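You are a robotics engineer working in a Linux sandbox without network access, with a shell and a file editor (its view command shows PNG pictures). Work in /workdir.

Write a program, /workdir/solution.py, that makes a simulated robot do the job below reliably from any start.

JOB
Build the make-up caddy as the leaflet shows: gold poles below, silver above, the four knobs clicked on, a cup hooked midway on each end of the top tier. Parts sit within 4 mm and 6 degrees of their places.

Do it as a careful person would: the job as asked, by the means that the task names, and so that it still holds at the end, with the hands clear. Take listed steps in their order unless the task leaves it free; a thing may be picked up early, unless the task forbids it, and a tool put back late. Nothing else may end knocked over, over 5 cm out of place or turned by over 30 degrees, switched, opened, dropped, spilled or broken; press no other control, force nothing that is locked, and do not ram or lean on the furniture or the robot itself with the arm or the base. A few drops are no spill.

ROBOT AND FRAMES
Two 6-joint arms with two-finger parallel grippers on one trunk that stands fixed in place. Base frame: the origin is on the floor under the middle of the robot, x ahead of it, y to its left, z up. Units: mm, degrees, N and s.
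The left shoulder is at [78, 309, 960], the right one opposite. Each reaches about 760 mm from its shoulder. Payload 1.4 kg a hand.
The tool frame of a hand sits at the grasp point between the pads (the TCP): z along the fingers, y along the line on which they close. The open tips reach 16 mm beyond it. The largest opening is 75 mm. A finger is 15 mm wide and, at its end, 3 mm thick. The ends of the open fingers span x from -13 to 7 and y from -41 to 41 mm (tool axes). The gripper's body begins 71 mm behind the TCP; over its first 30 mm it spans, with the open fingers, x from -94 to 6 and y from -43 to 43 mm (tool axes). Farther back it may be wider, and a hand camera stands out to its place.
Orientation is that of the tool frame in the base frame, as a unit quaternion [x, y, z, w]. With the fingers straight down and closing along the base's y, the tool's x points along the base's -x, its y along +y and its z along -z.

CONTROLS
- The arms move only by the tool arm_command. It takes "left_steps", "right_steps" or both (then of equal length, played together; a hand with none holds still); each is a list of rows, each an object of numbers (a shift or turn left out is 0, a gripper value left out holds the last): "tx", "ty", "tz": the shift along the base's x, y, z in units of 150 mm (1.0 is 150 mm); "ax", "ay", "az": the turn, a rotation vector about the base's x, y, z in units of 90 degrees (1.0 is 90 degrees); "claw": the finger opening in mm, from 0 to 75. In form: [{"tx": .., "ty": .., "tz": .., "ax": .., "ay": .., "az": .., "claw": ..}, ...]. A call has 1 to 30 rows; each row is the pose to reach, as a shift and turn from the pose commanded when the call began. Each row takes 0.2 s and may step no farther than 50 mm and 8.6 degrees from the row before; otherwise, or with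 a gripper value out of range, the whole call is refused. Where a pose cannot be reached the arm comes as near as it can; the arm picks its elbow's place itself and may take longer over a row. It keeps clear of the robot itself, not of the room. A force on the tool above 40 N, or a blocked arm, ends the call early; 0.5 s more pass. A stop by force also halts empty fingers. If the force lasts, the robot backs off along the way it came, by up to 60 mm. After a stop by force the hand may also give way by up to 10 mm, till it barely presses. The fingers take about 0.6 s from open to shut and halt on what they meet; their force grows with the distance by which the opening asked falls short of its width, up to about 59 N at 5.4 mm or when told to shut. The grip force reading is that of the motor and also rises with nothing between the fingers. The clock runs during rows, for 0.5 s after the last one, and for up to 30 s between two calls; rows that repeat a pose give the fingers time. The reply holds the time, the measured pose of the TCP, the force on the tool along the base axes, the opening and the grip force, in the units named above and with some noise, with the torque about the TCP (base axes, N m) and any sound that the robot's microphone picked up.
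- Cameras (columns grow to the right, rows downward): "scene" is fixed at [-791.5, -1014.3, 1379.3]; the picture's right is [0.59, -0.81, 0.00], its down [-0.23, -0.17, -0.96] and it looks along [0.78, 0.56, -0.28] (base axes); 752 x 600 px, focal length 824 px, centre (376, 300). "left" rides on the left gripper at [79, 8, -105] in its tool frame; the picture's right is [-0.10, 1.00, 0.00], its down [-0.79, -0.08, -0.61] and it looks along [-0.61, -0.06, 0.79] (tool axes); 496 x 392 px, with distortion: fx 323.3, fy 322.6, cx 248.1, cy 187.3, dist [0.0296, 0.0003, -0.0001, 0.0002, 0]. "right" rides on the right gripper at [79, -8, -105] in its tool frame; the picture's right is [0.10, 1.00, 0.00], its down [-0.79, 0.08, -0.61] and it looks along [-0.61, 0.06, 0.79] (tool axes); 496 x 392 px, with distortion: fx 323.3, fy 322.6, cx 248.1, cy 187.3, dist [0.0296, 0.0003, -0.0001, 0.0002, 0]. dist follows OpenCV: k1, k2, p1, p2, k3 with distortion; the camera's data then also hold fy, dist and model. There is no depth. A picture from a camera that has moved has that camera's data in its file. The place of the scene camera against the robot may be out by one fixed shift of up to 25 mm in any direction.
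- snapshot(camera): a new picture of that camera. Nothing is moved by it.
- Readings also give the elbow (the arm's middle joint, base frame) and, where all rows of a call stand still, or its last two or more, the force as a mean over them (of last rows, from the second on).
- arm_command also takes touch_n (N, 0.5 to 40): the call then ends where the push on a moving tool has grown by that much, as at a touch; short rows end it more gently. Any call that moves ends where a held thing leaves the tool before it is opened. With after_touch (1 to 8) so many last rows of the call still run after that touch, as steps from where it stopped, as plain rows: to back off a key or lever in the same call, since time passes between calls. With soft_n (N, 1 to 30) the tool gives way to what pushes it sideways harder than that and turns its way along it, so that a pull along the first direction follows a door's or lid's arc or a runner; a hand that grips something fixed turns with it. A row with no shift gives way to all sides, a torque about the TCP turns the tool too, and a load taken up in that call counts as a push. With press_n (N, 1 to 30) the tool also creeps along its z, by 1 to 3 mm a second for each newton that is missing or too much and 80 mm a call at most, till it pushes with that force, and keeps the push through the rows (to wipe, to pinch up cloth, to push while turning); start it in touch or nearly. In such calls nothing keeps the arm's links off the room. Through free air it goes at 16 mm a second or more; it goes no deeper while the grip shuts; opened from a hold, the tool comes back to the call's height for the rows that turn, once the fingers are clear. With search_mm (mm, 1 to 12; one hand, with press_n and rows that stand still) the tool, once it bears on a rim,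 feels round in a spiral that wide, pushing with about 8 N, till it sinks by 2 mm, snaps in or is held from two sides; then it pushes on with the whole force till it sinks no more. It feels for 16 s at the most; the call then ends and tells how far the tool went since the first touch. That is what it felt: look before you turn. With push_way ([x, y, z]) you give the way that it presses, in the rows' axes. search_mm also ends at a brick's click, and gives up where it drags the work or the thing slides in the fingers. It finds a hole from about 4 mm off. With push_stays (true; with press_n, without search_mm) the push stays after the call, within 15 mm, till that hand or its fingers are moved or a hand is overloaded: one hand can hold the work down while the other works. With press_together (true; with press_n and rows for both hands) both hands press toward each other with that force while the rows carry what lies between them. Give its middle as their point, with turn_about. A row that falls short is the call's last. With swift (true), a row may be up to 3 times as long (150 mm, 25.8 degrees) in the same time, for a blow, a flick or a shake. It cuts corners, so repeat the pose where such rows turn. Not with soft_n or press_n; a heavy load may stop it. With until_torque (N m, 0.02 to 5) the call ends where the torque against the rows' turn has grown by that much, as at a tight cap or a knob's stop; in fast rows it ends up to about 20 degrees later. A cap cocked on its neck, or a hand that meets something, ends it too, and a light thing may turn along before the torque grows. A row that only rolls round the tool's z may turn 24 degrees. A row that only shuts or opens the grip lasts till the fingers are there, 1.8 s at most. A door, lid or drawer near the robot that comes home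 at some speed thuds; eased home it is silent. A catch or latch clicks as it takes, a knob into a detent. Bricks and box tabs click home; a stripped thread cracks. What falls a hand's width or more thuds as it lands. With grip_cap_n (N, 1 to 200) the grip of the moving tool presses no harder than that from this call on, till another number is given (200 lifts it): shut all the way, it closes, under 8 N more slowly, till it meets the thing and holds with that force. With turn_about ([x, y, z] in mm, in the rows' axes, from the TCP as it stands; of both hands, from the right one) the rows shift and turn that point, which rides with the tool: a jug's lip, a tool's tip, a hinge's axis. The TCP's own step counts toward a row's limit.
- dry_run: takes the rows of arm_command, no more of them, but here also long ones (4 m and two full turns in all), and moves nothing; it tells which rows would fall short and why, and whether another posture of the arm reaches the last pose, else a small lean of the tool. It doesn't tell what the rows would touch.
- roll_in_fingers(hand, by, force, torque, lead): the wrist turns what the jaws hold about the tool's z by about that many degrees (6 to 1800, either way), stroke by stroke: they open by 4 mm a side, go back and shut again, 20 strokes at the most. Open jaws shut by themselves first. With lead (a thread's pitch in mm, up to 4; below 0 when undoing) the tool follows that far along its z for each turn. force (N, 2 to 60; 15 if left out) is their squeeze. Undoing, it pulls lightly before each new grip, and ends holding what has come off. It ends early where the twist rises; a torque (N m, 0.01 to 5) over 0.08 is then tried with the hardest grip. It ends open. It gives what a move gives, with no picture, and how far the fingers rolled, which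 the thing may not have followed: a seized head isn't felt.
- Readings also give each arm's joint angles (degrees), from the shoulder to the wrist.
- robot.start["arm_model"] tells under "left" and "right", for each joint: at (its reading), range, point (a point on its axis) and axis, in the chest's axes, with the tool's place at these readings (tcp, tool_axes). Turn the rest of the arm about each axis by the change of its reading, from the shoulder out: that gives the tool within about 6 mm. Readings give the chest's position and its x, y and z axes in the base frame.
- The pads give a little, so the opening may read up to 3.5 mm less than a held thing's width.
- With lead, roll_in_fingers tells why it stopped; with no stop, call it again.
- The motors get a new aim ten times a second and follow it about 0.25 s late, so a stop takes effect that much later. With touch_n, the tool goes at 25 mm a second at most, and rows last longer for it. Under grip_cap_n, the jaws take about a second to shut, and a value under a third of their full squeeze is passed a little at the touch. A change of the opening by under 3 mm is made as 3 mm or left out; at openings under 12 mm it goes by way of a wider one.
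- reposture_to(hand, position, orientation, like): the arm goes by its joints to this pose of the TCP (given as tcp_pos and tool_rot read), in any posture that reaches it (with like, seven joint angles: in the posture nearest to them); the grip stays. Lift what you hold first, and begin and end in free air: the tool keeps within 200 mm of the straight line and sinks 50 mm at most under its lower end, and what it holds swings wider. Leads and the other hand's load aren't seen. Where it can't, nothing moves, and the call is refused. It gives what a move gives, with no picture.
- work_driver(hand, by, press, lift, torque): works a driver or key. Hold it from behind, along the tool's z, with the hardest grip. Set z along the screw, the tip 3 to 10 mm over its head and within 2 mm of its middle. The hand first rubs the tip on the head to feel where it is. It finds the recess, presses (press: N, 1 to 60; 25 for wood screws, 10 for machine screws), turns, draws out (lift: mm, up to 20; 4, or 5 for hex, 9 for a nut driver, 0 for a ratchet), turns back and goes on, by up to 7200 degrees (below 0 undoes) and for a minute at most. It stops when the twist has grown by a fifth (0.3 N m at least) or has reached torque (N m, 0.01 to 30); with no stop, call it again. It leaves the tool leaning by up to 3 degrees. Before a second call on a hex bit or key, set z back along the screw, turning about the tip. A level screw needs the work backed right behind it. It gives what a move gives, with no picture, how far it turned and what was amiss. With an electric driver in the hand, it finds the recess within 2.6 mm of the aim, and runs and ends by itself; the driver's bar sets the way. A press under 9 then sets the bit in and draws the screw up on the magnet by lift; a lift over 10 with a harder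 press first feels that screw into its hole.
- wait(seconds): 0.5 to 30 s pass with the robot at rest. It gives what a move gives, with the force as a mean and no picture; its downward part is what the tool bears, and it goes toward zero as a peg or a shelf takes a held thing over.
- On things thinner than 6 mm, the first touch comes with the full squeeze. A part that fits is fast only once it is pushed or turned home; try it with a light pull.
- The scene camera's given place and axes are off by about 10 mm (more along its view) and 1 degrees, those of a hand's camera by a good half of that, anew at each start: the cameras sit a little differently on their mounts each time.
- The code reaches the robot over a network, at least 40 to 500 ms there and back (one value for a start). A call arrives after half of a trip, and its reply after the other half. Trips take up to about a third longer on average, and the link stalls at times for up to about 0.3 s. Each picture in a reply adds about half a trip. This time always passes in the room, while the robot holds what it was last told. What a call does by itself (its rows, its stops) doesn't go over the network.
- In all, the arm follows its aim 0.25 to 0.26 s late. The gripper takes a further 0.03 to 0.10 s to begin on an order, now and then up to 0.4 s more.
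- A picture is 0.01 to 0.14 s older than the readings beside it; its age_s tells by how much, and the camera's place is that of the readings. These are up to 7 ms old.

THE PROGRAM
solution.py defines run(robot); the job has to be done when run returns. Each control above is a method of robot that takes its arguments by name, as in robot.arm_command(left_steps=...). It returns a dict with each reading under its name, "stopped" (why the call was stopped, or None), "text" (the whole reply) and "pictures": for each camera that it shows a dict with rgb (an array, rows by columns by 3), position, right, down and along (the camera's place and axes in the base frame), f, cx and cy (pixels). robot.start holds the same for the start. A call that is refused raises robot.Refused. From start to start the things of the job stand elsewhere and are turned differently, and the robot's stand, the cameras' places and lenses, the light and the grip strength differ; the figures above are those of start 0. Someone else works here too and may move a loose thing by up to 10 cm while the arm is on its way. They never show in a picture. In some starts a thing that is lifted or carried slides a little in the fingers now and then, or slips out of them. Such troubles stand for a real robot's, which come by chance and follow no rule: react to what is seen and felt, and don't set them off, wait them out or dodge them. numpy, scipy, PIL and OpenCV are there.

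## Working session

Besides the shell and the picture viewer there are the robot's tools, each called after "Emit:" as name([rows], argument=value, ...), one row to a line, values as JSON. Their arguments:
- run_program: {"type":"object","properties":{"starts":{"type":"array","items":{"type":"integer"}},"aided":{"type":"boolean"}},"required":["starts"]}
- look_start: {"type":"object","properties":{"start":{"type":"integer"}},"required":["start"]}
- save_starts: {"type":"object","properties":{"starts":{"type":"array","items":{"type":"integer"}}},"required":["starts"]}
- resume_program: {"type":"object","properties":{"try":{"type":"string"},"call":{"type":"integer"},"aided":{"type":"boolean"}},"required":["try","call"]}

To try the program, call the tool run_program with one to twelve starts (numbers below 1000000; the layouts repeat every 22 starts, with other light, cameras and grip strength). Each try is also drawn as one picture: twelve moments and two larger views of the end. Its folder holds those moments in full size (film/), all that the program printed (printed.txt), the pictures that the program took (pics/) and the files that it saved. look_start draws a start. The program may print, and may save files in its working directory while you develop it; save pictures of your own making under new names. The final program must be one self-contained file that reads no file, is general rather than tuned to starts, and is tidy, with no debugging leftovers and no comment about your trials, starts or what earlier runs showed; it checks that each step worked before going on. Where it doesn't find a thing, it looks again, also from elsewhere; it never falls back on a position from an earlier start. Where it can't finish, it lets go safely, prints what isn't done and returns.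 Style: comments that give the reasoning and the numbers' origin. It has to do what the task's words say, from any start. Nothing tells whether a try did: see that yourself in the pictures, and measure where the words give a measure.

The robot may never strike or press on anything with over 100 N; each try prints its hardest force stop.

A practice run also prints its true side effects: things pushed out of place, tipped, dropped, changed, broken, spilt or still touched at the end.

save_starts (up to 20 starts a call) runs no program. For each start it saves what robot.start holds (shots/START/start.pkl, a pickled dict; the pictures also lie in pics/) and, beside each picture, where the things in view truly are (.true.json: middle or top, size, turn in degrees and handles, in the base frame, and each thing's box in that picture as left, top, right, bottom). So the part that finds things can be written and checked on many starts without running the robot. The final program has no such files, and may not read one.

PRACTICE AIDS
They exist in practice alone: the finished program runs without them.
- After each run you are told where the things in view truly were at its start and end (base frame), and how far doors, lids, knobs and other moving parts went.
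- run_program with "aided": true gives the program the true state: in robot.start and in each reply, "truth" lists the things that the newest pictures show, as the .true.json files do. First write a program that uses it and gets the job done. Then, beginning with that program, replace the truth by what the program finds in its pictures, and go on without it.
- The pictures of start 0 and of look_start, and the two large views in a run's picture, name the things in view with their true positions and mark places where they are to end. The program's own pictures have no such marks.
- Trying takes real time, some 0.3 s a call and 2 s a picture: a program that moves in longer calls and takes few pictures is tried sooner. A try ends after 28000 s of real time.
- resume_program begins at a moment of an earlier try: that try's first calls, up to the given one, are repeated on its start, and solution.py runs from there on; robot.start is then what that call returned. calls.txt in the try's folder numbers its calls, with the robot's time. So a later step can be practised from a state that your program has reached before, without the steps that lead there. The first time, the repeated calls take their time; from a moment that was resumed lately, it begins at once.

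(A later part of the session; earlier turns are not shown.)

```bash
cd /workdir/dev; cat src/30_filter.py src/40_vision.py
```

```text
# -------------------------------------------------------------------------- the Kalman filter

def spread(along, about):
    """A covariance from the standard deviations along and about x, y and z (one number for all three)."""
    return np.diag(np.r_[np.broadcast_to(along, 3), np.broadcast_to(about, 3)] ** 2.0)


class Belief:
    """The joint covariance of all uncertain poses, each with six numbers in its own frame."""

    def __init__(self):
        self.guesses, self.P = [], np.zeros((0, 0))

    def forget_from(self, count):
        del self.guesses[count:]
        self.P = self.P[:6 * count, :6 * count].copy()

    def follow(self, chain):
        """The pose at the end of a chain of poses and guesses, and how the state twists it."""
        T, J = np.eye(4), np.zeros((6, len(self.P)))
        for link in chain:
            if isinstance(link, Guess):
                T = T @ link.T
                J[:, link.slot] = adjoint(T)
            else:
                T = T @ link
        return T, J


class Guess:
    """An uncertain pose."""

    def __init__(self, belief, T, covariance):
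        self.belief, self.slot = belief, slice(len(belief.P), len(belief.P) + 6)
        belief.guesses.append(self)
        belief.P = np.pad(belief.P, (0, 6))
        self.reset(T, covariance)

    def reset(self, T, covariance):
        self.fade(0)
        self.T = T
        self.loosen(covariance)

    def fade(self, share):
        self.belief.P[self.slot] *= share
        self.belief.P[:, self.slot] *= share

    def loosen(self, covariance):
        self.belief.P[self.slot, self.slot] += covariance


def end_of(chain):
    T = np.eye(4)
    for link in chain:
        T = T @ (link.T if isinstance(link, Guess) else link)
    return T


class Thing:
    """A part, posed in the frame of what carries it: the mat, a hand or another part."""

    def __init__(self, belief, kind, parent, T, covariance):
        self.kind, self.parent, self.guess = kind, parent, Guess(belief, T, covariance)

    def chain(self):
        return (self.parent.chain() if self.parent else []) + [self.guess]

    @property
    def T(self):
        return end_of(self.chain())

    @property
    def middle(self):
        return apply(self.T, self.kind.shape.middle)

    def loosen(self, along, about, T=None):
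        """Adds doubt along and about the base's axes, turning about the middle; with T it starts anew there."""
        if T is not None:
            self.guess.reset(inverse(end_of(self.chain()[:-1])) @ T, spread(0, 0))
        to_own = adjoint(inverse(self.T) @ shift(*self.middle))
        self.guess.loosen(to_own @ spread(along, about) @ to_own.T)

    def rides_on(self, other):
        return self is other or self.parent is other or (
            isinstance(self.parent, Thing) and self.parent.rides_on(other))
# ------------------------------------------------------------------------------------- pictures

class View:
    """A hand camera's picture, with the chain that poses the camera and what the arms hide in it."""

    def __init__(self, picture, balance, chain, blocks):
        self.chain, self.T = chain, end_of(chain)
        self.height, self.width = picture["rgb"].shape[:2]
        self.f, self.c = np.array([picture["f"], picture["fy"]]), np.array([picture["cx"], picture["cy"]])
        self.k1 = picture["dist"][0]
        self.rgb = picture["rgb"] * balance
        self.chroma = chroma(self.rgb)
        self.free_depth = np.full((self.height, self.width), 1e4, np.float32)
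        for corners in blocks:
            if norm(corners.mean(0) - self.T[:3, 3]) > 35:          # not this camera's own housing
                self.cover(apply(inverse(self.T), corners))
        # Their own edges must not be taken for a part's, so the arms hide 3 px more all round.
        self.free_depth = cv2.erode(self.free_depth, np.ones((7, 7), np.uint8))

    def cover(self, corners):
        a, b = np.array(list(itertools.combinations(corners, 2))).transpose(1, 0, 2)
        cloud = np.concatenate([a + t * (b - a) for t in np.linspace(0, 1, 9)])
        cloud = cloud[cloud[:, Z] > 8]
        if len(cloud) > 2:
            mask = np.zeros(self.free_depth.shape, np.uint8)
            cv2.fillConvexPoly(mask, cv2.convexHull(self.pixels(cloud).round().astype(np.int32)), 1)
            self.free_depth[mask > 0] = np.minimum(self.free_depth[mask > 0], cloud[:, Z].min())

    def pixels(self, seen):
        """Where points in the camera's frame show. Of the distortion only k1 amounts to anything."""
        xy = seen[..., :2] / np.maximum(seen[..., 2:], 1)
        return self.c + self.f * xy * (1 + self.k1 * np.minimum((xy * xy).sum(-1, keepdims=True), 1.5))

    def rays(self, pixels):
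        xy = (pixels - self.c) / self.f
        return np.c_[xy / (1 + self.k1 * (xy * xy).sum(-1, keepdims=True)), np.ones(len(xy))]

    def shows(self, pixels, depth):
        column, row = np.moveaxis(pixels.round().astype(int), -1, 0)
        inside = (column > 3) & (row > 3) & (column < self.width - 4) & (row < self.height - 4) & (depth > 20)
        return inside & (depth < self.free_depth[row * inside, column * inside])


def sample(image, pixels):
    pixels = pixels.astype(np.float32)
    return cv2.remap(image, pixels[..., 0], pixels[..., 1], cv2.INTER_LINEAR, borderMode=cv2.BORDER_REPLICATE)


def chroma(rgb):
    """Red and blue against green, as logarithms: shade does not change them."""
    soft = cv2.GaussianBlur(rgb, (0, 0), 1.0) + 8
    return np.log(soft[..., 0] / soft[..., 1]), np.log(soft[..., 2] / soft[..., 1])


def white_balance(pictures):
    """Gains that take out a camera's colour cast: the bright, nearly grey pixels are table and wall."""
    rgb = np.concatenate([picture["rgb"] for picture in pictures]).astype(np.float32)
    (red, blue), light = chroma(rgb), rgb.mean(2)
    grey = (light > np.percentile(light, 60)) & (light < 250) & (abs(red) < 0.25) & (abs(blue) < 0.3)
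    return np.exp(np.float32([-np.median(red[grey]), 0, -np.median(blue[grey]) - 0.05]))


# -------------------------------------------------------------- matching outlines to pictures

def front_triangles(shape, seen_pose):
    faces = shape.faces[shape.facing(inverse(seen_pose)[:3, 3])]
    return apply(seen_pose, shape.points)[np.r_[faces[:, [0, 1, 2]], faces[:, [0, 2, 3]]]]


def behind(triangles, points):
    """Which points lie over 1 mm behind one of the triangles; all in the camera's frame."""
    a, b, c = triangles.transpose(1, 0, 2)
    rays, inside = points.astype(np.float32), True
    for p, q in ((a, b), (b, c), (c, a)):
        inside = inside & (rays @ cross(p, q).T.astype(np.float32) < 0)
    i, j = np.nonzero(inside)
    normal = cross(b[j] - a[j], c[j] - a[j])
    share = (normal * a[j]).sum(1) / (normal * points[i]).sum(1)
    hidden = np.zeros(len(points), bool)
    hidden[i[(1 - share) * norm(points[i]) > 1]] = True
    return hidden


class Sighting:
    """The edge points that one thing should show in one view, and the edges found near them."""

    def __init__(self, view, thing, seen_pose, own_triangles, other_triangles):
        self.view, self.thing, shape = view, thing, thing.kind.shape
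        front = shape.facing(inverse(seen_pose)[:3, 3])
        start, end, face, other_face, shows_as = shape.edges.T
        rim = front[face] != front[other_face]
        corners = apply(seen_pose, shape.points)
        used = np.flatnonzero(rim | ((shows_as > 0) & front[face]))
        # One point every 3 px or so; the long outlines need fewer.
        a, b = corners[start[used]], corners[end[used]]
        depth = np.maximum((a[:, Z] + b[:, Z]) / 2, shape.radius)
        length = np.minimum(norm(view.pixels(a) - view.pixels(b)), norm(a - b) * view.f[0] / depth)
        marks = np.arange(1.5, length.sum(), np.clip(shape.radius / 25, 3, 6))
        k = np.searchsorted(np.cumsum(length), marks)
        points = a[k] + ((np.cumsum(length)[k] - marks) / length[k])[:, None] * (b - a)[k]
        pixels, edge = view.pixels(points), used[k]
        along = unit(view.pixels(points + 0.5 * unit(b - a)[k]) - pixels)
        across = np.c_[-along[:, 1], along[:, 0]]
        outward = across * np.where(front[face[edge]], 1, -1)[:, None]
        keep = view.shows(pixels, points[:, Z])
        keep[keep] = ~behind(np.concatenate([own_triangles, *other_triangles]), points[keep])
        outline = keep & rim[edge]
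        outline[outline] = ~behind(own_triangles, 3000 * view.rays((pixels + 2 * outward)[outline]))
        keep &= outline | (shows_as[edge] > 0)
        self.points = apply(inverse(seen_pose), points[keep])
        self.pixels, self.depth = pixels[keep], points[keep, Z]
        self.normals = np.where(outline[:, None], outward, across)[keep]
        self.shows_as = np.where(outline, OUTLINE, shows_as[edge])[keep]

    def search(self, reach):
        """Finds for each point the likeliest edge within `reach` px along its normal."""
        half = int(max(2, reach / 2.5))                 # the filter's half width, in half pixels
        offsets = np.arange(-2 * math.ceil(reach) - half - 2, 2 * math.ceil(reach) + half + 3) / 2
        line = self.pixels[:, None] + offsets[:, None] * self.normals[:, None]
        along = (self.normals[:, ::-1] * [-1.2, 1.2])[:, None]
        profile = sum(sample(self.view.rgb, line + k * along) for k in (-1, 0, 1)) / 3
        sums = np.cumsum(np.pad(profile, ((0, 0), (1, 0), (0, 0))), 1)
        before, after = sums[:, half:-half - 1] - sums[:, :-2 * half - 1], sums[:, 2 * half + 1:] - sums[:, half + 1:-half]
        rise, offsets, line = (after - before) / half, offsets[half:-half], line[:, half:-half]
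        brighter = rise.mean(2)
        strength = np.sqrt(brighter ** 2 + 2 * ((rise - brighter[..., None]) ** 2).sum(2))
        strength[self.shows_as == BORE] = brighter[self.shows_as == BORE]
        if self.thing.kind.colour:
            strength[self.shows_as == OUTLINE] = -rise[self.shows_as == OUTLINE] @ self.thing.kind.colour
        strength /= profile[:, half:-half].mean(2) + 25
        left, middle, right = strength[:, :-2], strength[:, 1:-1], strength[:, 2:]
        peak = (middle >= left) & (middle > right) & (middle > 0.018)       # above the grain
        peak &= self.view.shows(line[:, 1:-1], self.depth[:, None])
        merit = peak * np.minimum(middle, 0.15) * np.exp(-0.5 * (offsets[1:-1] / (0.6 * reach)) ** 2)
        best = np.arange(len(merit)), merit.argmax(1)
        curve = np.minimum(left[best] - 2 * middle[best] + right[best], -1e-9)
        offset = offsets[1:-1][best[1]] + np.clip(0.25 * (left[best] - right[best]) / curve, -0.5, 0.5)
        self.found = self.pixels + offset[:, None] * self.normals
        self.weights = peak[best] * np.minimum(middle[best] / 0.08, 1)
        self.reach = reach

    def geometry(self, belief):
        """The points in the camera's frame, their pixels' slopes by a twist of the thing, and its slope."""
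        (camera, J_camera), (T, J_thing) = belief.follow(self.view.chain), belief.follow(self.thing.chain())
        seen_pose = inverse(camera) @ T
        seen = apply(seen_pose, self.points)
        scaled = self.normals * self.view.f / seen[:, Z:]
        slope = np.c_[scaled, -(scaled * seen[:, :Z]).sum(1) / seen[:, Z]] @ seen_pose[:3, :3]
        slope = np.c_[slope, np.radians(cross(self.points, slope))]
        return seen, slope, adjoint(inverse(T)) @ (J_thing - J_camera)

    def doubt(self, belief):
        """By how many pixels the points may be off (one standard deviation)."""
        _, slope, J = self.geometry(belief)
        return np.sqrt(np.percentile(((slope @ (J @ belief.P @ J.T)) * slope).sum(1), 80) + 1e-9)

    def evidence(self, belief, tolerance):
        """The normal equations that this sighting adds. Points beyond the tolerance fade out."""
        seen, slope, J = self.geometry(belief)
        miss = ((self.view.pixels(seen) - self.found) * self.normals).sum(1)
        self.hits = (abs(miss) < 1.0) * np.minimum(2 * self.weights, 1)
        weights = self.weights / (1 + (miss / tolerance) ** 2) ** 2 / tolerance ** 2
        # Neighbouring points share their errors, so no sighting counts as more than 40 of them.
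        weights *= min(1, 40 / (self.weights.sum() + 1e-9))
        # Blur makes outlines swell or shrink by some 0.25 px; that is solved for and dropped.
        slope = np.c_[slope, self.shows_as == OUTLINE]
        H, g = slope.T @ (slope * weights[:, None]), slope.T @ (weights * miss)
        swell = H[:6, 6] / (H[6, 6] + 0.25 ** -2)
        return J.T @ (H[:6, :6] - np.outer(swell, H[6, :6])) @ J, J.T @ (g[:6] - swell * g[6])


def sightings(view, things, wanted):
    """The sightings of the wanted things; `things` maps all that may hide them to their poses."""
    view.T = end_of(view.chain)
    order, seen_poses = list(things), inverse(view.T) @ np.array(list(things.values()))
    middles = np.array([apply(T, thing.kind.shape.middle) for thing, T in zip(order, seen_poses)])
    sizes = np.arcsin(np.minimum(1, [thing.kind.shape.radius for thing in order] / norm(middles)))
    triangles = functools.cache(lambda k: front_triangles(order[k].kind.shape, seen_poses[k]))
    found = []
    for k in np.flatnonzero(np.arccos(unit(middles)[:, Z]) - sizes < 0.8):      # half the picture's diagonal
        if order[k] in wanted:
            near = np.flatnonzero(np.arccos(unit(middles) @ unit(middles[k])) < sizes + sizes[k])
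            others = [triangles(j) for j in near if j != k and order[j].kind is not MAT]
            found.append(Sighting(view, order[k], seen_poses[k], triangles(k), others))
    return [s for s in found if len(s.points) >= 6]


def fit(belief, views, things, wanted, widest=30):
    """An iterated Kalman update by the outlines of the wanted things. The search for edges begins as
    wide as the doubt asks and narrows to 2 px. Gives the last sightings."""
    before, size = [g.T for g in belief.guesses], len(belief.P)
    change, limit, doubts = np.zeros(size), widest / 0.7, {}
    while True:
        poses = {thing: thing.T for thing in things}
        seen = [s for view in views for s in sightings(view, poses, wanted)]
        for s in seen:
            if (s.view, s.thing) not in doubts:
                doubts[s.view, s.thing] = 2 + 2.5 * s.doubt(belief)
        if not seen:
            return seen
        last = limit == 2
        limit = max(2, min(limit * 0.7, max(doubts.values())))
        for s in seen:
            s.search(min(limit, doubts[s.view, s.thing]))
        for narrowing in (1.0, 0.6, 0.4):
            H, g = map(sum, zip(*(s.evidence(belief, max(0.8, narrowing * s.reach)) for s in seen)))
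            gain = np.eye(size) + belief.P @ H
            change = np.linalg.solve(gain, belief.P @ (H @ change - g))
            for guess, T in zip(belief.guesses, before):
                guess.T = T @ twist(change[guess.slot])
        if last:
            P = np.linalg.solve(gain, belief.P)
            belief.P = (P + P.T) / 2
            return seen


def agreement(seen, thing):
    """The share of a thing's edge points that lie on edges, and how many points there are."""
    hits = np.concatenate([[]] + [s.hits for s in seen if s.thing is thing])
    return hits.sum() / max(len(hits), 1), len(hits)
```

```bash
cd /workdir/dev; cat src/50_finding.py src/60_arm.py
```

```text
# ------------------------------------------------------------------------------- finding parts

CELL = 2.0          # the overhead maps' mm per cell


def colour_mask(view, colour):
    """Where the picture has a kind's colour. The limits lie midway between the kit's colours."""
    red, blue = view.chroma
    if colour is PINK:
        return (red > 0.2) & (blue > -0.07)
    if colour is GOLDEN:
        return (red > -0.15) & (blue < -0.5)
    return (red < -0.12) & (blue < -0.09)


def silhouette(view, thing):
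    mask = np.zeros((view.height, view.width), np.uint8)
    seen = apply(inverse(view.T) @ thing.T, thing.kind.shape.points)
    if (seen[:, Z] > 20).sum() > 2:
        cv2.fillConvexPoly(mask, cv2.convexHull(view.pixels(seen[seen[:, Z] > 20]).round().astype(np.int32)), 1)
    return mask


def grown(mask, pixels):
    return cv2.dilate(mask, cv2.getStructuringElement(cv2.MORPH_ELLIPSE, (2 * pixels + 1,) * 2))


def overhead(views, kind, cells, known):
    """What the views show at these cells of a level plane, as a mean over the views. What really lies
    in the plane adds up; the rest smears out. For a coloured kind it is the share of views that show
    the colour. For the others it is the edges, as complex numbers that turn twice as fast as they do."""
    total, count = 0, 0
    for view in views:
        seen = apply(inverse(view.T), cells)
        pixels = view.pixels(seen)
        valid = view.shows(pixels, seen[..., Z])
        alike = [silhouette(view, thing) for thing in known if thing.kind.colour is kind.colour]
        if alike:
            valid &= sample(grown(np.max(alike, 0), 3), pixels) == 0
        if kind.colour:
            value = sample(colour_mask(view, kind.colour).astype(np.float32), pixels)
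        else:
            down, across = np.gradient(np.log(sample(view.rgb.mean(2), pixels) + 20))
            slope = down + 1j * across
            value = slope ** 2 / (abs(slope) ** 2 + 0.03 ** 2)
        total, count = total + value * valid, count + valid
    return total / (count + 0.5)


def template(kind, T):
    """What `overhead` gives for a part at pose T above the origin."""
    half = int((kind.shape.radius + 14) / CELL)
    inside = np.zeros((2 * half + 1,) * 2, np.uint8)
    cells = apply(T, kind.shape.points)[:, [Y, X]] / CELL + half
    cv2.fillConvexPoly(inside, cv2.convexHull((cells * 16).astype(np.int32)), 1, shift=4)
    if kind.colour:
        ring = cv2.dilate(inside, np.ones((11, 11))) - cv2.dilate(inside, np.ones((3, 3)))
        return inside / inside.sum() - ring / ring.sum()
    down, across = np.gradient(cv2.GaussianBlur(inside.astype(float), (0, 0), 1.2))
    edges = (down + 1j * across) ** 2
    return edges / abs(edges).sum()


def resting_poses(kind):
    """The ways a part can rest on a level top, with its middle above the origin."""
    turns = [np.eye(4)]
    if kind in (GOLD, SILVER):
        turns.append(turn(Y, 90))
    if kind is KNOB:        # on its ball and the end of its stem
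        turns.insert(0, turn(Y, 90 - math.degrees(math.asin((BALL_RADIUS - STEM_RADIUS) / BALL_HEIGHT))))
    if kind is CUP:
        turns += [turn(Y, -90), turn(X, 90), turn(X, -90), turn(Y, math.degrees(math.atan2(LIP_END, HOOK_X - CUP_X)))]
    poses = []
    for T in turns:
        x, y, _ = apply(T, kind.shape.middle)
        poses.append(shift(-x, -y, 0 if kind is BASE else -apply(T, kind.shape.points)[:, Z].min()) @ T)
    return poses


def correlate(image, kernel):
    parts = (np.real, np.imag) if np.iscomplexobj(image) else (np.real,)
    return sum(cv2.filter2D(part(image).astype(np.float32), -1, part(kernel).astype(np.float32),
                            borderType=cv2.BORDER_CONSTANT) for part in parts)


def rough_poses(views, kind, xs, ys, floor, known):
    """Yields the likeliest places of a part that rests on this floor within the two ranges, each
    as a list of poses to try."""
    xs, ys, rests = np.arange(*xs, CELL), np.arange(*ys, CELL), resting_poses(kind)
    yaws = np.arange(0, 180, 4 if kind in (BASE, TIER) else 10)
    scores, best_yaws, maps = [], [], {}
    for rest in rests:
        heights = apply(rest, kind.shape.points)[:, Z]
        level = 8 * round((heights.max() if kind is TIER else (heights.min() + heights.max()) / 2) / 8)
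        if level not in maps:
            cells = np.stack(np.meshgrid(xs, ys, [floor + level], indexing="ij"), -1)[:, :, 0]
            maps[level] = overhead(views, kind, cells, known) ** (3 if kind.colour else 1)
        by_yaw = np.array([correlate(maps[level], template(kind, turn(Z, yaw) @ rest)) for yaw in yaws])
        scores.append(by_yaw.max(0))
        best_yaws.append(yaws[by_yaw.argmax(0)])
    # The maps tell little of which way round a small part lies; the outlines decide that.
    spins = (0,) if kind in (BASE, TIER) else (0, 180) if kind in (GOLD, SILVER) else (0, 90, 180, 270)
    best, gap = np.max(scores, 0), int(0.8 * kind.shape.radius / CELL)
    while best.max() > 0.05:
        i, j = np.unravel_index(best.argmax(), best.shape)
        yield [shift(xs[i], ys[j], floor) @ turn(Z, yaw[i, j] + spin) @ rest
               for rest, score, yaw in zip(rests, scores, best_yaws) if score[i, j] > 0.6 * best[i, j]
               for spin in spins]
        best[max(i - gap, 0):i + gap + 1, max(j - gap, 0):j + gap + 1] = 0


def colour_agreement(views, thing, others):
    """How well a thing's silhouette and the patch of its colour overlap, other things apart."""
    shared = total = 0
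    for view in views:
        inside = silhouette(view, thing)
        counted = (grown(inside, 6) > 0) & (view.free_depth > norm(thing.middle - view.T[:3, 3]))
        if not counted.any():
            continue
        for other in others:
            if other.kind is not MAT and (other.kind.colour is PINK or other.kind in (GOLD, SILVER)) and (
                    norm(other.middle - thing.middle) < 130 + other.kind.shape.radius):
                counted &= grown(silhouette(view, other), 2) == 0
        coloured, inside = colour_mask(view, thing.kind.colour or GREEN)[counted], inside[counted] > 0
        if thing.kind.colour:
            shared, total = shared + (coloured & inside).sum(), total + (coloured | inside).sum()
        else:
            shared, total = shared + (~coloured & inside).sum(), total + inside.sum()
    return shared / max(total, 1) if thing.kind is not SILVER else 1      # silver mirrors the mat


def match(views, kind, T, known, covariance):
    """Fits a part from pose T on, with the cameras held fixed. Gives (merit from 0 to 1, pose)."""
    belief, middle = Belief(), shift(*kind.shape.middle)
    pivot = Thing(belief, kind, None, shift(*(T @ middle)[:3, 3]), covariance)
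    thing = Thing(belief, kind, pivot, inverse(pivot.T) @ T, spread(0, 0))
    share, count = agreement(fit(belief, views, known + [thing], [thing]), thing)
    if any(norm(thing.middle - other.middle) < 0.7 * min(kind.shape.radius, other.kind.shape.radius)
           for other in known if other.kind.shape.radius < 1.5 * kind.shape.radius):
        return 0, thing.T
    return share * count / (count + 10) * colour_agreement(views, thing, known), thing.T


def best_match(views, kind, poses, known, covariance):
    """Tries all the poses on the four nearest views that show the place, and the best two on eight."""
    def distance(view):
        seen = apply(inverse(view.T) @ poses[0], kind.shape.middle)
        return norm(seen) + 1000 * (not view.shows(view.pixels(seen), seen[Z]))

    views = [copy.copy(view) for view in sorted(views, key=distance)[:8]]
    for view in views:
        view.chain = [view.T]
    for count in (4, 8):
        results = sorted((match(views[:count], kind, T, known, covariance) for T in poses), key=lambda r: -r[0])
        poses = [T for _, T in results[:2]]
    return results[0]


def rough_mat(views):
    """The mat lies about square to the robot; this finds the place that covers the most green."""
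    xs, ys = np.arange(100, 1000, 10.0), np.arange(-800, 800, 10.0)
    cells = np.stack(np.meshgrid(xs, ys, [MAT_TOP], indexing="ij"), -1)[:, :, 0]
    green = np.minimum(overhead(views, MAT, cells, []), 0.6).astype(np.float32)
    covered = cv2.boxFilter(green, -1, (int(MAT_Y / 5) + 1, int(MAT_X / 5) + 1), borderType=cv2.BORDER_CONSTANT)
    i, j = np.unravel_index(covered.argmax(), covered.shape)
    return shift(xs[i], ys[j], MAT_TOP) if covered.max() > 0.15 else None
# ----------------------------------------------------------------------------------------- arms

SLOP = spread(0.8, 0.15)        # what fixed joint errors leave unexplained from posture to posture


class Arm:
    """One arm's readings, and the guesses that lead from them to where its tool really is."""

    def __init__(self, belief, name):
        self.name, self.side = name, SIDES[name]
        sizes = (0.5, 1.0, 1.0, 2.5, 2.5, 2.5)          # the task: mostly 2 to 6 degrees in all
        self.errors = [Guess(belief, np.eye(4), spread(0, np.eye(3)[axis] * size))
                       for axis, size in zip(JOINT_AXES, sizes)]
        self.slop = Guess(belief, np.eye(4), SLOP)
        self.mount = Guess(belief, camera_mount(self.side), spread(6, 0.45))
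        self.reading, self.q, self.width = None, None, 75.0
        self.balance, self.lens = None, None            # its camera's colour gains, and a view of the open hand

    def read(self, T):
        """Takes a new reading of the tool. The slop changes wholly over some 150 mm or 30 degrees."""
        if self.reading is not None:
            step = step_between(self.reading, T)
            share = math.exp(-norm(step[:3]) / 300 - norm(step[3:]) / 60)
            self.slop.fade(share)
            self.slop.loosen((1 - share ** 2) * SLOP)
            self.slop.T = twist(share * untwist(self.slop.T))
        self.reading, self.q = T, backward(self.side, T)

    def links(self, q):
        return [link for pair in zip(link_steps(self.side, q), self.errors) for link in pair] + [FLANGE_TO_TOOL]

    def chain(self):
        return self.links(self.q) + [self.slop]

    @property
    def T(self):
        return end_of(self.chain())

    @property
    def offsets(self):
        """True joint angles minus read ones."""
        return np.array([untwist(error.T)[3 + axis] for error, axis in zip(self.errors, JOINT_AXES)])

    def joints_for(self, T):
        """The read joint angles at which the real tool is at T."""
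        return backward(self.side, T @ inverse(self.slop.T)) - self.offsets

    def blocks(self):
        frames = link_frames(self.side, self.q + self.offsets)[:-1] + [self.T]
        return [apply(frames[link], corners) for link, corners in arm_blocks(self.side, self.width)]
```

```bash
cd /workdir/dev; cat src/70_planning.py
```

```text
# ------------------------------------------------------------------------------------- planning

RANDOM = np.random.default_rng(1)
FAR = 25.0                                                  # clearances beyond this are all alike
SWING = np.array([10, 10, 8, 4.5, 3.5, 2])                  # mm that a degree of each joint moves the hand
DECK_EDGE, DECK_TOP = 175.0, 857.0                          # the deck that the arms stand on
DECK = shift(DECK_EDGE - 100, 0, DECK_TOP - 32), (100, 425, 32)         # boxes: their middle and half sizes
TRUNK = shift(0, 0, 1300), (60, 60, 500)
# The leaflet's easel stands behind the mat's right half; this is a box around it in the mat's frame.
LEAFLET = shift(397, -327, 120) @ turn(Z, -77), (220, 106, 145)


def ball_centres(arm, q, width, load=None):
    """Centres and radii of an arm's balls at read joint angles; `load` adds points in the tool frame."""
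    balls = arm_balls(arm.side, round(width))
    if load is not None:
        balls = np.r_[balls, np.c_[np.full(len(load), 6), load, np.zeros(len(load))]]
    frames = link_frames(arm.side, q + arm.offsets)
    centres = np.empty(q.shape[:-1] + (len(balls), 3))
    for link in set(balls[:, 0]):
        centres[..., balls[:, 0] == link, :] = apply(frames[int(link)], balls[balls[:, 0] == link, 1:4])
    return centres, balls[:, 4] + 3 * (balls[:, 4] > 14)    # the big balls are the rougher fit


def arm_cloud(arm, q, width, load=None):
    centres, radii = ball_centres(arm, q, width, load)
    big = radii > 7
    return np.r_[centres[~big], (centres[big, None] + radii[big, None, None] * BALL).reshape(-1, 3)]


def box_distance(points, T, half_sizes):
    beyond = abs(apply(inverse(T), points)) - half_sizes
    return norm(np.maximum(beyond, 0)) + np.minimum(beyond.max(-1), 0)


class Space:
    """What must not be touched: points on the things, the mat, the table and a few boxes."""

    def __init__(self, mat, clouds, floor=MAT_TOP - MAT_THICKNESS):
        self.mat, self.clouds, self.floor = mat, clouds, floor
        self.tree = cKDTree(np.concatenate([np.zeros((1, 3)), *clouds]), balanced_tree=False)

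    def plus(self, *clouds):
        return Space(self.mat, [*self.clouds, *clouds], self.floor)

    def distance(self, centres, radii=0.0):
        """From each ball to the nearest thing."""
        radii = np.broadcast_to(radii, centres.shape[:-1])
        gaps = np.min([box_distance(centres, *DECK), box_distance(centres, *TRUNK),
                       box_distance(centres, self.mat @ LEAFLET[0], LEAFLET[1])], 0)
        for group in (radii < 14, radii >= 14):
            if group.any():
                bound = FAR + radii[group].max()
                gaps[group] = np.minimum(gaps[group], self.tree.query(centres[group], distance_upper_bound=bound)[0])
        return np.minimum(gaps - radii, FAR)

    def height(self, centres, radii=0.0):
        """From each ball to the mat or the table."""
        above_mat = box_distance(centres, self.mat @ shift(z=-50), (MAT_X, MAT_Y, 50))
        return np.minimum(above_mat, centres[..., Z] - self.floor) - radii

    def clearance(self, arm, q, width, load=None):
        balls = ball_centres(arm, q, width, load)
        return np.minimum(self.distance(*balls), self.height(*balls)).min(-1)


def straight(a, b, spacing):
    return a + np.linspace(0, 1, int(norm((b - a) * SWING) / spacing) + 2)[:, None] * (b - a)


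def find_path(arm, space, goal, load=None, room=15.0):
    """The joint angles at the corners of a short free way to the goal, or None. It is a random
    roadmap whose legs are checked only when the shortest way uses them."""
    ends = np.array([arm.q, goal])
    at_ends = space.clearance(arm, ends, arm.width, load)

    def free(q):
        # Near an end that is itself tight, the way only has to widen as it leaves.
        needed = (at_ends - 1 + 0.1 * norm((q[:, None] - ends) * SWING)).min(1)
        return space.clearance(arm, q, arm.width, load) >= np.minimum(needed, room)

    if free(straight(*ends, 12)).all():
        return ends
    for count in (150, 600):
        up, back = grid((40, 90, 150), (0, 60, 140))
        tools = forward(arm.side, ends)[:, None]
        away = unit((tools[..., :3, 3] - shoulder(arm.side)) * [1, 1, 0]) * back[:, None]
        raised = backward(arm.side, shift(-away[..., X], -away[..., Y], up) @ tools).reshape(-1, 6)
        scatter = RANDOM.normal(size=(count, 6)) * [25, 25, 25, 25, 15, 20] * RANDOM.uniform(0.2, 1.3, (count, 1))
        nodes = np.r_[raised, ends[0] + RANDOM.uniform(0, 1, (count, 1)) * (ends[1] - ends[0]) + scatter]
        nodes = nodes[joint_margin(nodes) > 3]
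        nodes = np.r_[ends, nodes[free(nodes)]]
        lengths, checked = norm((nodes[:, None] - nodes) * SWING) + 40, set()
        while len(checked) < count:
            previous = dijkstra(lengths, indices=1, return_predecessors=True)[1]
            if previous[0] < 0:
                break
            way = [0]
            while way[-1] != 1:
                way.append(previous[way[-1]])
            for leg in set(itertools.pairwise(way)) - checked:
                checked.add(leg)
                if not free(straight(*nodes[list(leg)], 12)).all():
                    lengths[leg] = lengths[leg[::-1]] = 0           # no leg
                    break
            else:
                return nodes[way]
    return None


def viewpoints(arm, space, targets, distances, tilts, count=2500):
    """Random free postures whose camera faces one of the targets. Gives joints and cameras."""
    def between(limits):
        return RANDOM.uniform(*limits, count)

    mount = arm.mount.T
    tools = pointing(between((-150, 150)), between(tilts))
    cameras = tools @ mount @ turn(Z, between((-20, 20)))
    # The target shows just beyond the fingertips, where the picture is free all across.
    ray = cameras[:, :3, :3] @ unit(np.array([0, -0.13, 1]))
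    cameras[:, :3, 3] = targets[RANDOM.integers(len(targets), size=count)] - ray * between(distances)[:, None]
    q = backward(arm.side, cameras @ inverse(mount)) - arm.offsets
    usable = np.flatnonzero(joint_margin(q) > 6)[:400]
    usable = usable[space.clearance(arm, q[usable], 75) > 20]
    return q[usable], cameras[usable]


def line_of_sight(space, cameras, targets, short_of):
    """For each camera and target, whether the way between is free until so many mm before the target."""
    toward = cameras[:, None, :3, 3] - targets
    points = targets[:, None] + unit(toward)[:, :, None] * np.arange(short_of, 260, 8.0)[:, None]
    beyond = np.arange(short_of, 260, 8.0) > norm(toward)[..., None]
    return ((space.tree.query(points, distance_upper_bound=6)[0] > 5) | beyond).all(-1)


# --------------------------------------------------------------------------------------- grasps

Grasp = collections.namedtuple("Grasp", "T opening cost")       # the tool in the part's frame
Move = collections.namedtuple("Move", "cost thing arm grasp start goal")
HOVER = {BASE: 45, TIER: 45, GOLD: 70, SILVER: 60, KNOB: 45, CUP: 50}       # the fingers are then clear above it


def finger_drop(tilt):
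    """How far the fingertips' lowest corner lies under the TCP."""
    return 16 * math.cos(math.radians(tilt)) + 7 * abs(math.sin(math.radians(tilt)))


@functools.cache
def grasps_of(kind):
    """The ways to hold a part. For round parts, `likenesses` supplies the turn about their axis."""
    found = []
    if kind in (GOLD, SILVER):
        top = GOLD_SHOULDER if kind is GOLD else SILVER_SHOULDER
        for below, tilt in itertools.product((14, 28), range(-140, 141, 10)):
            found.append(Grasp(shift(z=top - below) @ pointing(0, tilt) @ shift(3, 0, -5 - 5 * (below > 20)), 34,
                               abs(abs(tilt) - 40) / 100 + 0.3 * (below > 20)))
    if kind is KNOB:        # by the ball, near the tips, since the ball lies only 10 mm above the table
        for tilt, (depth, opening, cost) in itertools.product(range(-150, 151, 6), ((10, 35, 0), (12.5, 29, 1))):
            found.append(Grasp(shift(z=BALL_HEIGHT) @ pointing(0, tilt) @ shift(1, 0, -depth), opening, cost))
        for way, tilt in itertools.product((0, 180), (-30, -15, 0, 15, 30, 45)):        # end to end, where it is tight
            found.append(Grasp(shift(z=18) @ turn(Y, 90) @ turn(Z, 90 + way) @ pointing(0, tilt) @ shift(z=-10), 46, 2))
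    if kind in (BASE, TIER):        # by a wall, as deep as the floor allows
        for heading, tilt in itertools.product((0, 90, 180, 270), (-30, -15, 0, 15, 30, 40, 50, 58)):
            out, length = (TRAY_Y, TRAY_X) if heading % 180 == 0 else (TRAY_X, TRAY_Y)
            for side, along in itertools.product((1, -1), (0, -15, 15) + (-35, 35, -55) * (length == TRAY_X)):
                z = (BASE_RIM if kind is BASE else TIER_RIM) - 18 + finger_drop(tilt)
                found.append(Grasp(turn(Z, heading) @ shift(along, side * (out - WALL / 2), z) @ pointing(0, tilt)
                                   @ shift(x=0), 22, abs(along) / 50 + out / 200))
    if kind is CUP:
        for way, tilt in itertools.product((0, 180), range(-120, 121, 10)):
            z, tool = CUP_RIM - 17 + finger_drop(tilt), turn(Z, way) @ pointing(0, tilt)
            found.append(Grasp(shift(-3, 0, 26) @ tool @ shift(z=-4), 64, 0.3))                 # across it
            if abs(tilt) <= 60:
                found.append(Grasp(shift(1.4 - CUP_X, 0, z) @ turn(Z, 90) @ tool, 20, 0.2))     # by a wall
                found += [Grasp(shift(-3, s * (CUP_Y - 1.4), z) @ tool, 20, 0.6) for s in (1, -1)]
    own = cKDTree(kind.skin)

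    def fits(grasp):
        balls = arm_balls(0, grasp.opening)
        balls = balls[balls[:, 0] == 6]
        return (own.query(apply(grasp.T, balls[:, 1:4]))[0] - balls[:, 4] - 8 * (balls[:, 4] > 14)).min() > 3

    return [grasp for grasp in found if fits(grasp)]


def likenesses(kind, T, leans=(0, -12, 12, -24, 24)):
    """The poses that look the same as T. A lying round part keeps only those with y about level."""
    if kind is CUP:
        return T[None]
    if kind in (BASE, TIER):
        return T @ turn(Z, [0, 180])
    if T[Z, Z] > 0.85:
        return T @ turn(Z, np.arange(0, 360, 15))
    return T @ turn(Z, math.degrees(math.atan2(T[Z, Y], T[Z, X])) + np.add(*grid((0, 180), leans)))


def grasp_costs(arm, space, kind, poses, wanted=None):
    """For each pose and grasp, how awkward it is to come straight down to it; infinite if impossible."""
    grasps = grasps_of(kind)
    tools = poses[:, None] @ np.array([g.T for g in grasps])
    q = backward(arm.side, shift(z=np.array([0, 0.4, 1]) * HOVER[kind])[:, None, None] @ tools) - arm.offsets
    margin = joint_margin(q).min(0)
    possible = (margin > 3) & (True if wanted is None else wanted) & (tools[..., Z, Z] < -0.3)
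    costs = np.where(possible, 4 * np.exp(-np.abs(margin) / 6), np.inf)
    for opening in {g.opening for g in grasps}:
        for level in q:
            chosen = np.isfinite(costs) & [g.opening == opening for g in grasps]
            if chosen.any():
                balls = ball_centres(arm, level[chosen], opening)
                gap, height = space.distance(*balls).min(-1), space.height(*balls).min(-1)
                costs[chosen] += np.where((gap > 1) & (height > -1), 2 * np.exp(-abs(gap) / 4) + np.exp(-abs(height + 1) / 1.5),
                                          np.inf)
    return costs


def best_of(arm, space, kind, T):
    """For each grasp, its least cost among T's likenesses, and that likeness."""
    poses = likenesses(kind, T)
    costs = grasp_costs(arm, space, kind, poses)
    return costs.min(0), poses[costs.argmin(0)]


def direct_move(arms, thing, goal, space, goal_space=None):
    """The best way to bring a thing to the goal without changing the grasp."""
    grasps, moves = grasps_of(thing.kind), []
    for arm in arms:
        (picks, starts), (puts, goals) = best_of(arm, space, thing.kind, thing.T), best_of(
            arm, goal_space or space, thing.kind, goal)
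        costs = picks + puts + [g.cost for g in grasps]
        k = costs.argmin()
        moves.append(Move(costs[k], thing, arm, grasps[k], starts[k], goals[k]))
    return min(moves, key=lambda move: move.cost)


def detour(arms, thing, goal, spots, space, later_space):
    """The best move to one of the resting spots, from which a second move reaches the goal."""
    kind, grasps = thing.kind, grasps_of(thing.kind)
    own_costs = np.array([g.cost for g in grasps])
    poses = np.array([likenesses(kind, spot, [0]) for spot in spots])
    firsts, seconds = [], np.full(len(spots), np.inf)
    for arm in arms:
        picks, starts = best_of(arm, space, kind, thing.T)
        puts = best_of(arm, later_space, kind, goal)[0]
        for ends, room in ((picks, space), (puts, later_space)):
            wanted = ends + own_costs <= min(np.sort(ends + own_costs)[:25].max(), 1e3)
            costs = grasp_costs(arm, room, kind, poses.reshape(-1, 4, 4), wanted) + ends + own_costs
            costs = costs.reshape(len(spots), -1)
            if ends is puts:
                seconds = np.minimum(seconds, costs.min(1))
            else:
                for spot, best in enumerate(costs.argmin(1)):
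                    likeness, k = divmod(best, len(grasps))
                    firsts.append((spot, Move(costs[spot, best], thing, arm, grasps[k], starts[k], poses[spot, likeness])))
    # Where no second move is in sight, a spot nearer to the goal is still a gain.
    seconds = np.minimum(seconds, 30 + norm(np.array(spots)[:, :3, 3] - goal[:3, 3]) / 20)
    return min((move._replace(cost=move.cost + seconds[spot]) for spot, move in firsts), key=lambda move: move.cost)
```

```bash
cd /workdir/dev; cat src/80_bench.py
```

```text
# ------------------------------------------------------------------------- moving and looking

class Trouble(Exception):
    """A step did not work out; the message says how."""


def note(*words):
    print(*words)


class Bench:
    """The robot and all that is known about the table: it moves the arms and looks."""

    def __init__(self, robot):
        self.robot, self.belief = robot, Belief()
        self.arms = [Arm(self.belief, name) for name in SIDES]
        self.read(robot.start)
        self.homes = {arm: backward(arm.side, shift(270, 430 * arm.side, 1010) @ pointing(20 * arm.side, 0))
                      for arm in self.arms}
        self.mat = self.new(MAT, None, shift(500, 0, MAT_TOP))
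        upright = spread((0.5, 0.5, 0.2), (0.4, 0.4, 0))
        self.parts = [self.new(kind, self.mat, shift(ROW_X, side * y), upright)
                      for kind, side in ((GOLD, 1), (SILVER, -1)) for y in ROW_YS]
        fittings = [self.new(kind, self.mat, shift(ROW_X, y)) for kind, ys in ((HOLDER, ROW_YS), (PEG, PEG_YS)) for y in ys]
        self.known = [self.mat, *fittings, *self.parts]
        self.parts += [self.new(kind, self.mat, np.eye(4)) for kind in [BASE] + [TIER] * 2 + [CUP] * 2 + [KNOB] * 4]
        self.floor = MAT_TOP + GOLD_TIP + 15        # until the table has been seen, the arms stay above all parts

    def new(self, kind, parent, T, covariance=np.zeros((6, 6))):
        return Thing(self.belief, kind, parent, T, covariance)

    def other(self, arm):
        return self.arms[arm is self.arms[0]]

    def held_by(self, arm):
        return next((thing for thing in self.known if thing.parent is arm), None)

    def space(self, without=None, around=None):
        """The things that stand, and the arm `around` as it is now."""
        clouds = [apply(thing.T, thing.kind.skin) for thing in self.known[1:]
                  if thing is not without and not any(thing.rides_on(arm) for arm in self.arms)]
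        if around:
            clouds.append(arm_cloud(around, around.q, around.width, self.load(around)))
        return Space(self.mat.T, clouds, self.floor)

    def load(self, arm):
        """Some 400 points on what the arm holds, in the tool frame."""
        thing = self.held_by(arm)
        return thing and apply(thing.guess.T, thing.kind.skin[::len(thing.kind.skin) // 400 + 1])

    # ------------------------------------------------------------------------------------ moving

    def read(self, reply):
        for arm in self.arms:
            turned = Rotation.from_quat(reply[arm.name + "_tool_rot"]).as_matrix()
            arm.read(pose(turned, reply[arm.name + "_tcp_pos"]))
            arm.width = max(reply[arm.name + "_gripper_width"], 0)

    def command(self, arm, poses, claw=None, origin=None, **options):
        """Plays rows through these read poses. They count from the reading, so the lead that the
        command has over the soft arm is kept. Gives why the call was stopped, or None."""
        origin = arm.reading if origin is None else origin
        rows = [dict(zip(("tx", "ty", "tz", "ax", "ay", "az"),
                         (step_between(origin, T) / [150, 150, 150, 90, 90, 90]).tolist())) for T in poses]
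        for row in rows if claw is not None else []:
            row["claw"] = float(claw)
        reply = self.robot.arm_command(**{arm.name + "_steps": rows}, **options)
        self.read(reply)
        return reply["stopped"]

    def grip(self, arm, opening, force=200):
        return self.command(arm, [arm.reading] * 3, opening, grip_cap_n=force)

    def travel(self, arm, goal, claw=None):
        """Takes the arm to these joint angles on a free way. The other arm makes room if it must."""
        other = self.other(arm)
        if claw is not None and claw < arm.width - 3:
            self.grip(arm, claw)
        for attempt in range(2):
            space = self.space(around=other)
            blocked = space.clearance(arm, goal, arm.width, self.load(arm)) < min(
                12, self.space().clearance(arm, goal, arm.width, self.load(arm)) - 1)
            path = None if blocked else find_path(arm, space, goal, self.load(arm))
            if path is not None or attempt or norm((other.q - self.homes[other]) * SWING) < 50:
                break
            self.travel(other, self.homes[other])
        if path is None:
            raise Trouble(f"no free way for the {arm.name} arm")
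        self.play(arm, path)
        if claw is not None and claw > arm.width + 3:
            self.grip(arm, claw)

    def play(self, arm, path):
        """Rows of at most 40 mm and 7 degrees along the path; shorter ones toward its ends and corners."""
        poses = [arm.reading]
        for a, b in itertools.pairwise(path):
            q = straight(a, b, 10)
            tools = forward(arm.side, q)
            steps = np.array([step_between(A, B) for A, B in itertools.pairwise(tools)])
            effort = np.r_[0, np.cumsum(np.maximum(norm(steps[:, :3]) / 40, norm(steps[:, 3:]) / 7))]
            count = math.ceil(effort[-1] + 1.2)
            speeds = np.minimum(np.minimum(np.arange(count), np.arange(count)[::-1]) + 0.4, 1)
            marks = np.cumsum(speeds) / speeds.sum() * effort[-1]
            poses += list(forward(arm.side, a + np.interp(marks, effort, np.linspace(0, 1, len(q)))[:, None] * (b - a)))
        for k in range(0, len(poses) - 1, 30):
            stopped = self.command(arm, poses[k + 1:k + 31], origin=poses[k])
            if stopped:
                raise Trouble(f"the {arm.name} arm was stopped: {stopped}")

    def shift_by(self, arm, step, speed=15, **options):
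        count = min(30, math.ceil(max(norm(step[:3]) / speed, norm(step[3:]) / 4, 1)))
        return self.command(arm, [stepped(arm.reading, step * (k + 1) / count) for k in range(count)], **options)

    def servo(self, arm, T, tolerance=1.0, tries=3, speed=15):
        """Brings the real tool straight to T; the soft arm falls short, so it is sent on by what is left."""
        for _ in range(tries):
            step = step_between(arm.T, T)
            if norm(step[:3]) < tolerance and norm(step[3:]) < tolerance:
                return
            stopped = self.shift_by(arm, step_between(arm.reading, forward(arm.side, arm.joints_for(T))), speed)
            if stopped:
                raise Trouble(f"the {arm.name} arm was stopped: {stopped}")

    # ----------------------------------------------------------------------------------- looking

    def picture(self, arm):
        picture = self.robot.snapshot(camera=arm.name)["pictures"][arm.name]
        camera = pose(np.transpose([picture["right"], picture["down"], picture["along"]]), picture["position"])
        arm.read(camera @ inverse(camera_mount(arm.side)))
        return picture

    def view(self, arm, own_slop=False):
        """A new view. One that is to outlast the arm's next move needs a slop of its own."""
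        picture = self.picture(arm)
        slop = Guess(self.belief, np.eye(4), SLOP) if own_slop else arm.slop
        return View(picture, arm.balance, arm.links(arm.q) + [slop, arm.mount], 
                    arm.blocks() + self.other(arm).blocks() + [apply(DECK[0], box(*np.outer(DECK[1], (-1, 1))))])

    def look(self, *arms):
        """Takes a picture with each of the arms and fits all known things to them."""
        views = [self.view(arm) for arm in arms]
        return fit(self.belief, views, self.known, [thing for thing in self.known if thing.kind is not PEG])

    def calibrate(self, arm):
        """The camera sits up to 17 mm from its given place. Its own fingers, dark against the wall, show where."""
        self.travel(arm, backward(arm.side, shift(450, 430 * arm.side, 1000) @ pointing(20 * arm.side, 38)))
        count = len(self.belief.guesses)
        for opening in (20, 75):
            self.grip(arm, opening)
            picture = self.picture(arm)
            arm.balance = white_balance([picture])
            body = [corners for link, corners in arm_blocks(arm.side, arm.width)[:1]]
            fingers = [self.new(FINGERS[s], None, shift(y=s * arm.width / 2), spread(0.1, 0.05)) for s in (1, -1)]
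            seen = fit(self.belief, [View(picture, arm.balance, [arm.mount], body)], fingers, fingers)
            note("fingers", arm.name, [agreement(seen, finger) for finger in fingers])
        self.belief.forget_from(count)
        arm.lens = View(picture, arm.balance, [arm.mount], [c for link, c in arm_blocks(arm.side, 75) if link == 6])

    def tour(self, arms, spots, count, distances, earlier=()):
        """Takes so many views that between them show the spots as often and as variously as may be."""
        def shown(arm, cameras):
            seen = apply(inverse(cameras), spots)
            visible = arm.lens.shows(arm.lens.pixels(seen), seen[..., Z])
            toward = cameras[:, None, :3, 3] - spots
            visible &= toward[..., Z] * (spots[:, X] - DECK_EDGE) > -toward[..., X] * (DECK_TOP - spots[:, Z])
            return visible * np.minimum(1, 350 / norm(toward)) ** 2 * (unit(toward)[..., Z] > 0.35), unit(toward)

        space, options, chosen = self.space(), [], []
        for arm in arms:
            q, cameras = viewpoints(arm, space, spots, distances, (-25, 35))
            worth, toward = shown(arm, cameras)
            if len(spots) < 40:
                worth = worth * line_of_sight(space, cameras, spots, 45)
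            options += [[arm, *option] for option in zip(q, worth, toward)]
        taken = [tuple(a[0] for a in shown(arms[0], view.T[None])) for view in earlier]
        for _ in range(min(count, len(options))):
            for worth, toward in taken:
                for option in options:      # a spot that has been seen is worth less, most so from the same side
                    option[2] = option[2] * (1 - worth * (0.3 + 0.6 * np.maximum((option[3] * toward).sum(1), 0) ** 8))
            arm, q, *last = options.pop(max(range(len(options)), key=lambda k: options[k][2].sum()))
            chosen.append((arm, q))
            taken = [last]
        views = []
        while chosen:
            arm, q = chosen.pop(min(range(len(chosen)), key=lambda k: norm((chosen[k][1] - chosen[k][0].q) * SWING)
                                    + 1e4 * (chosen[k][0] is not chosen[0][0])))
            self.travel(arm, q, 75)
            views.append(self.view(arm, own_slop=True))
        return views

    def ground(self, xs, ys, spacing):
        """Points a little above the mat's level, over these ranges of its frame."""
        return apply(self.mat.T, np.stack(grid(np.arange(*xs, spacing), np.arange(*ys, spacing), [10]), -1))

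    def survey(self):
        """Finds the mat, the arms' errors and the loose parts."""
        for arm in self.arms:
            self.calibrate(arm)
        count, views = len(self.belief.guesses), []
        for arm, (x, y, heading) in itertools.product(self.arms, ((300, 330, -5), (280, 150, -25))):
            self.travel(arm, backward(arm.side, shift(x, y * arm.side, 1020) @ pointing(heading * arm.side, 0)))
            views.append(self.view(arm, own_slop=True))
        rough = rough_mat(views)
        if rough is None:
            raise Trouble("the mat is not to be seen")
        self.mat.guess.reset(rough, spread((25, 25, 1), (0.05, 0.05, 3)))
        views += self.tour(self.arms, self.ground(*TABLE_AREA, 35), 12, (280, 450), views)
        prior = self.belief.P.copy()
        fit(self.belief, views, self.known, [self.mat], 60)
        self.belief.P = prior       # the same pictures are used again, with the poles to sharpen the fit
        seen = fit(self.belief, views, self.known, [t for t in self.known if t.kind is not PEG], 12)
        note("mat", untwist(self.mat.T), agreement(seen, self.mat), [arm.offsets for arm in self.arms])
        self.floor = MAT_TOP + HOOK_TOP + 10        # the poles are known now, and the rest is lower than this
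        for kind in (BASE, TIER, CUP, KNOB):
            self.find([part for part in self.parts if part.kind is kind], views, self.ground(*TABLE_AREA, 20))
        self.belief.forget_from(count)
        self.floor = self.mat.T[Z, 3] - MAT_THICKNESS

    def find(self, missing, views, area):
        """Finds the missing parts, all of one kind, in the views. Doubtful places get a closer look."""
        kind, (low, high) = missing[0].kind, (area.min(0), area.max(0))
        loose = spread(4, (5, 5, 4 if kind in (BASE, TIER) else 20))
        places = rough_poses(views, kind, (low[X], high[X]), (low[Y], high[Y]), self.mat.T[Z, 3] - 2, self.known)
        for poses in itertools.islice(places, len(missing) + 4):
            merit, T = best_match(views, kind, poses, self.known, loose)
            note("find", kind.name, merit, T[:3, 3])
            if 0.2 < merit < 0.6:
                middle = apply(poses[0], kind.shape.middle)
                near = 170 + 1.2 * kind.shape.radius
                closer = self.tour(self.arms, middle + kind.shape.radius * BALL[:12] * [1, 1, 0], 3, (near, near + 70))
                views = views + closer
                fit(self.belief, closer, self.known, [t for t in self.known if t.kind is not PEG], 8)
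                merit, T = best_match(views, kind, poses + [T], self.known, loose)
                note("  closer", merit, T[:3, 3])
            if merit > 0.45:
                thing = missing.pop()
                thing.parent = self.mat
                thing.guess.reset(inverse(self.mat.T) @ T, spread(3, 4))
                self.known.append(thing)
                fit(self.belief, views, self.known, [thing], 6)
                if not missing:
                    return


TABLE_AREA = (-230, 300), (-490, 490)       # where loose parts can lie within reach, in the mat's frame
```

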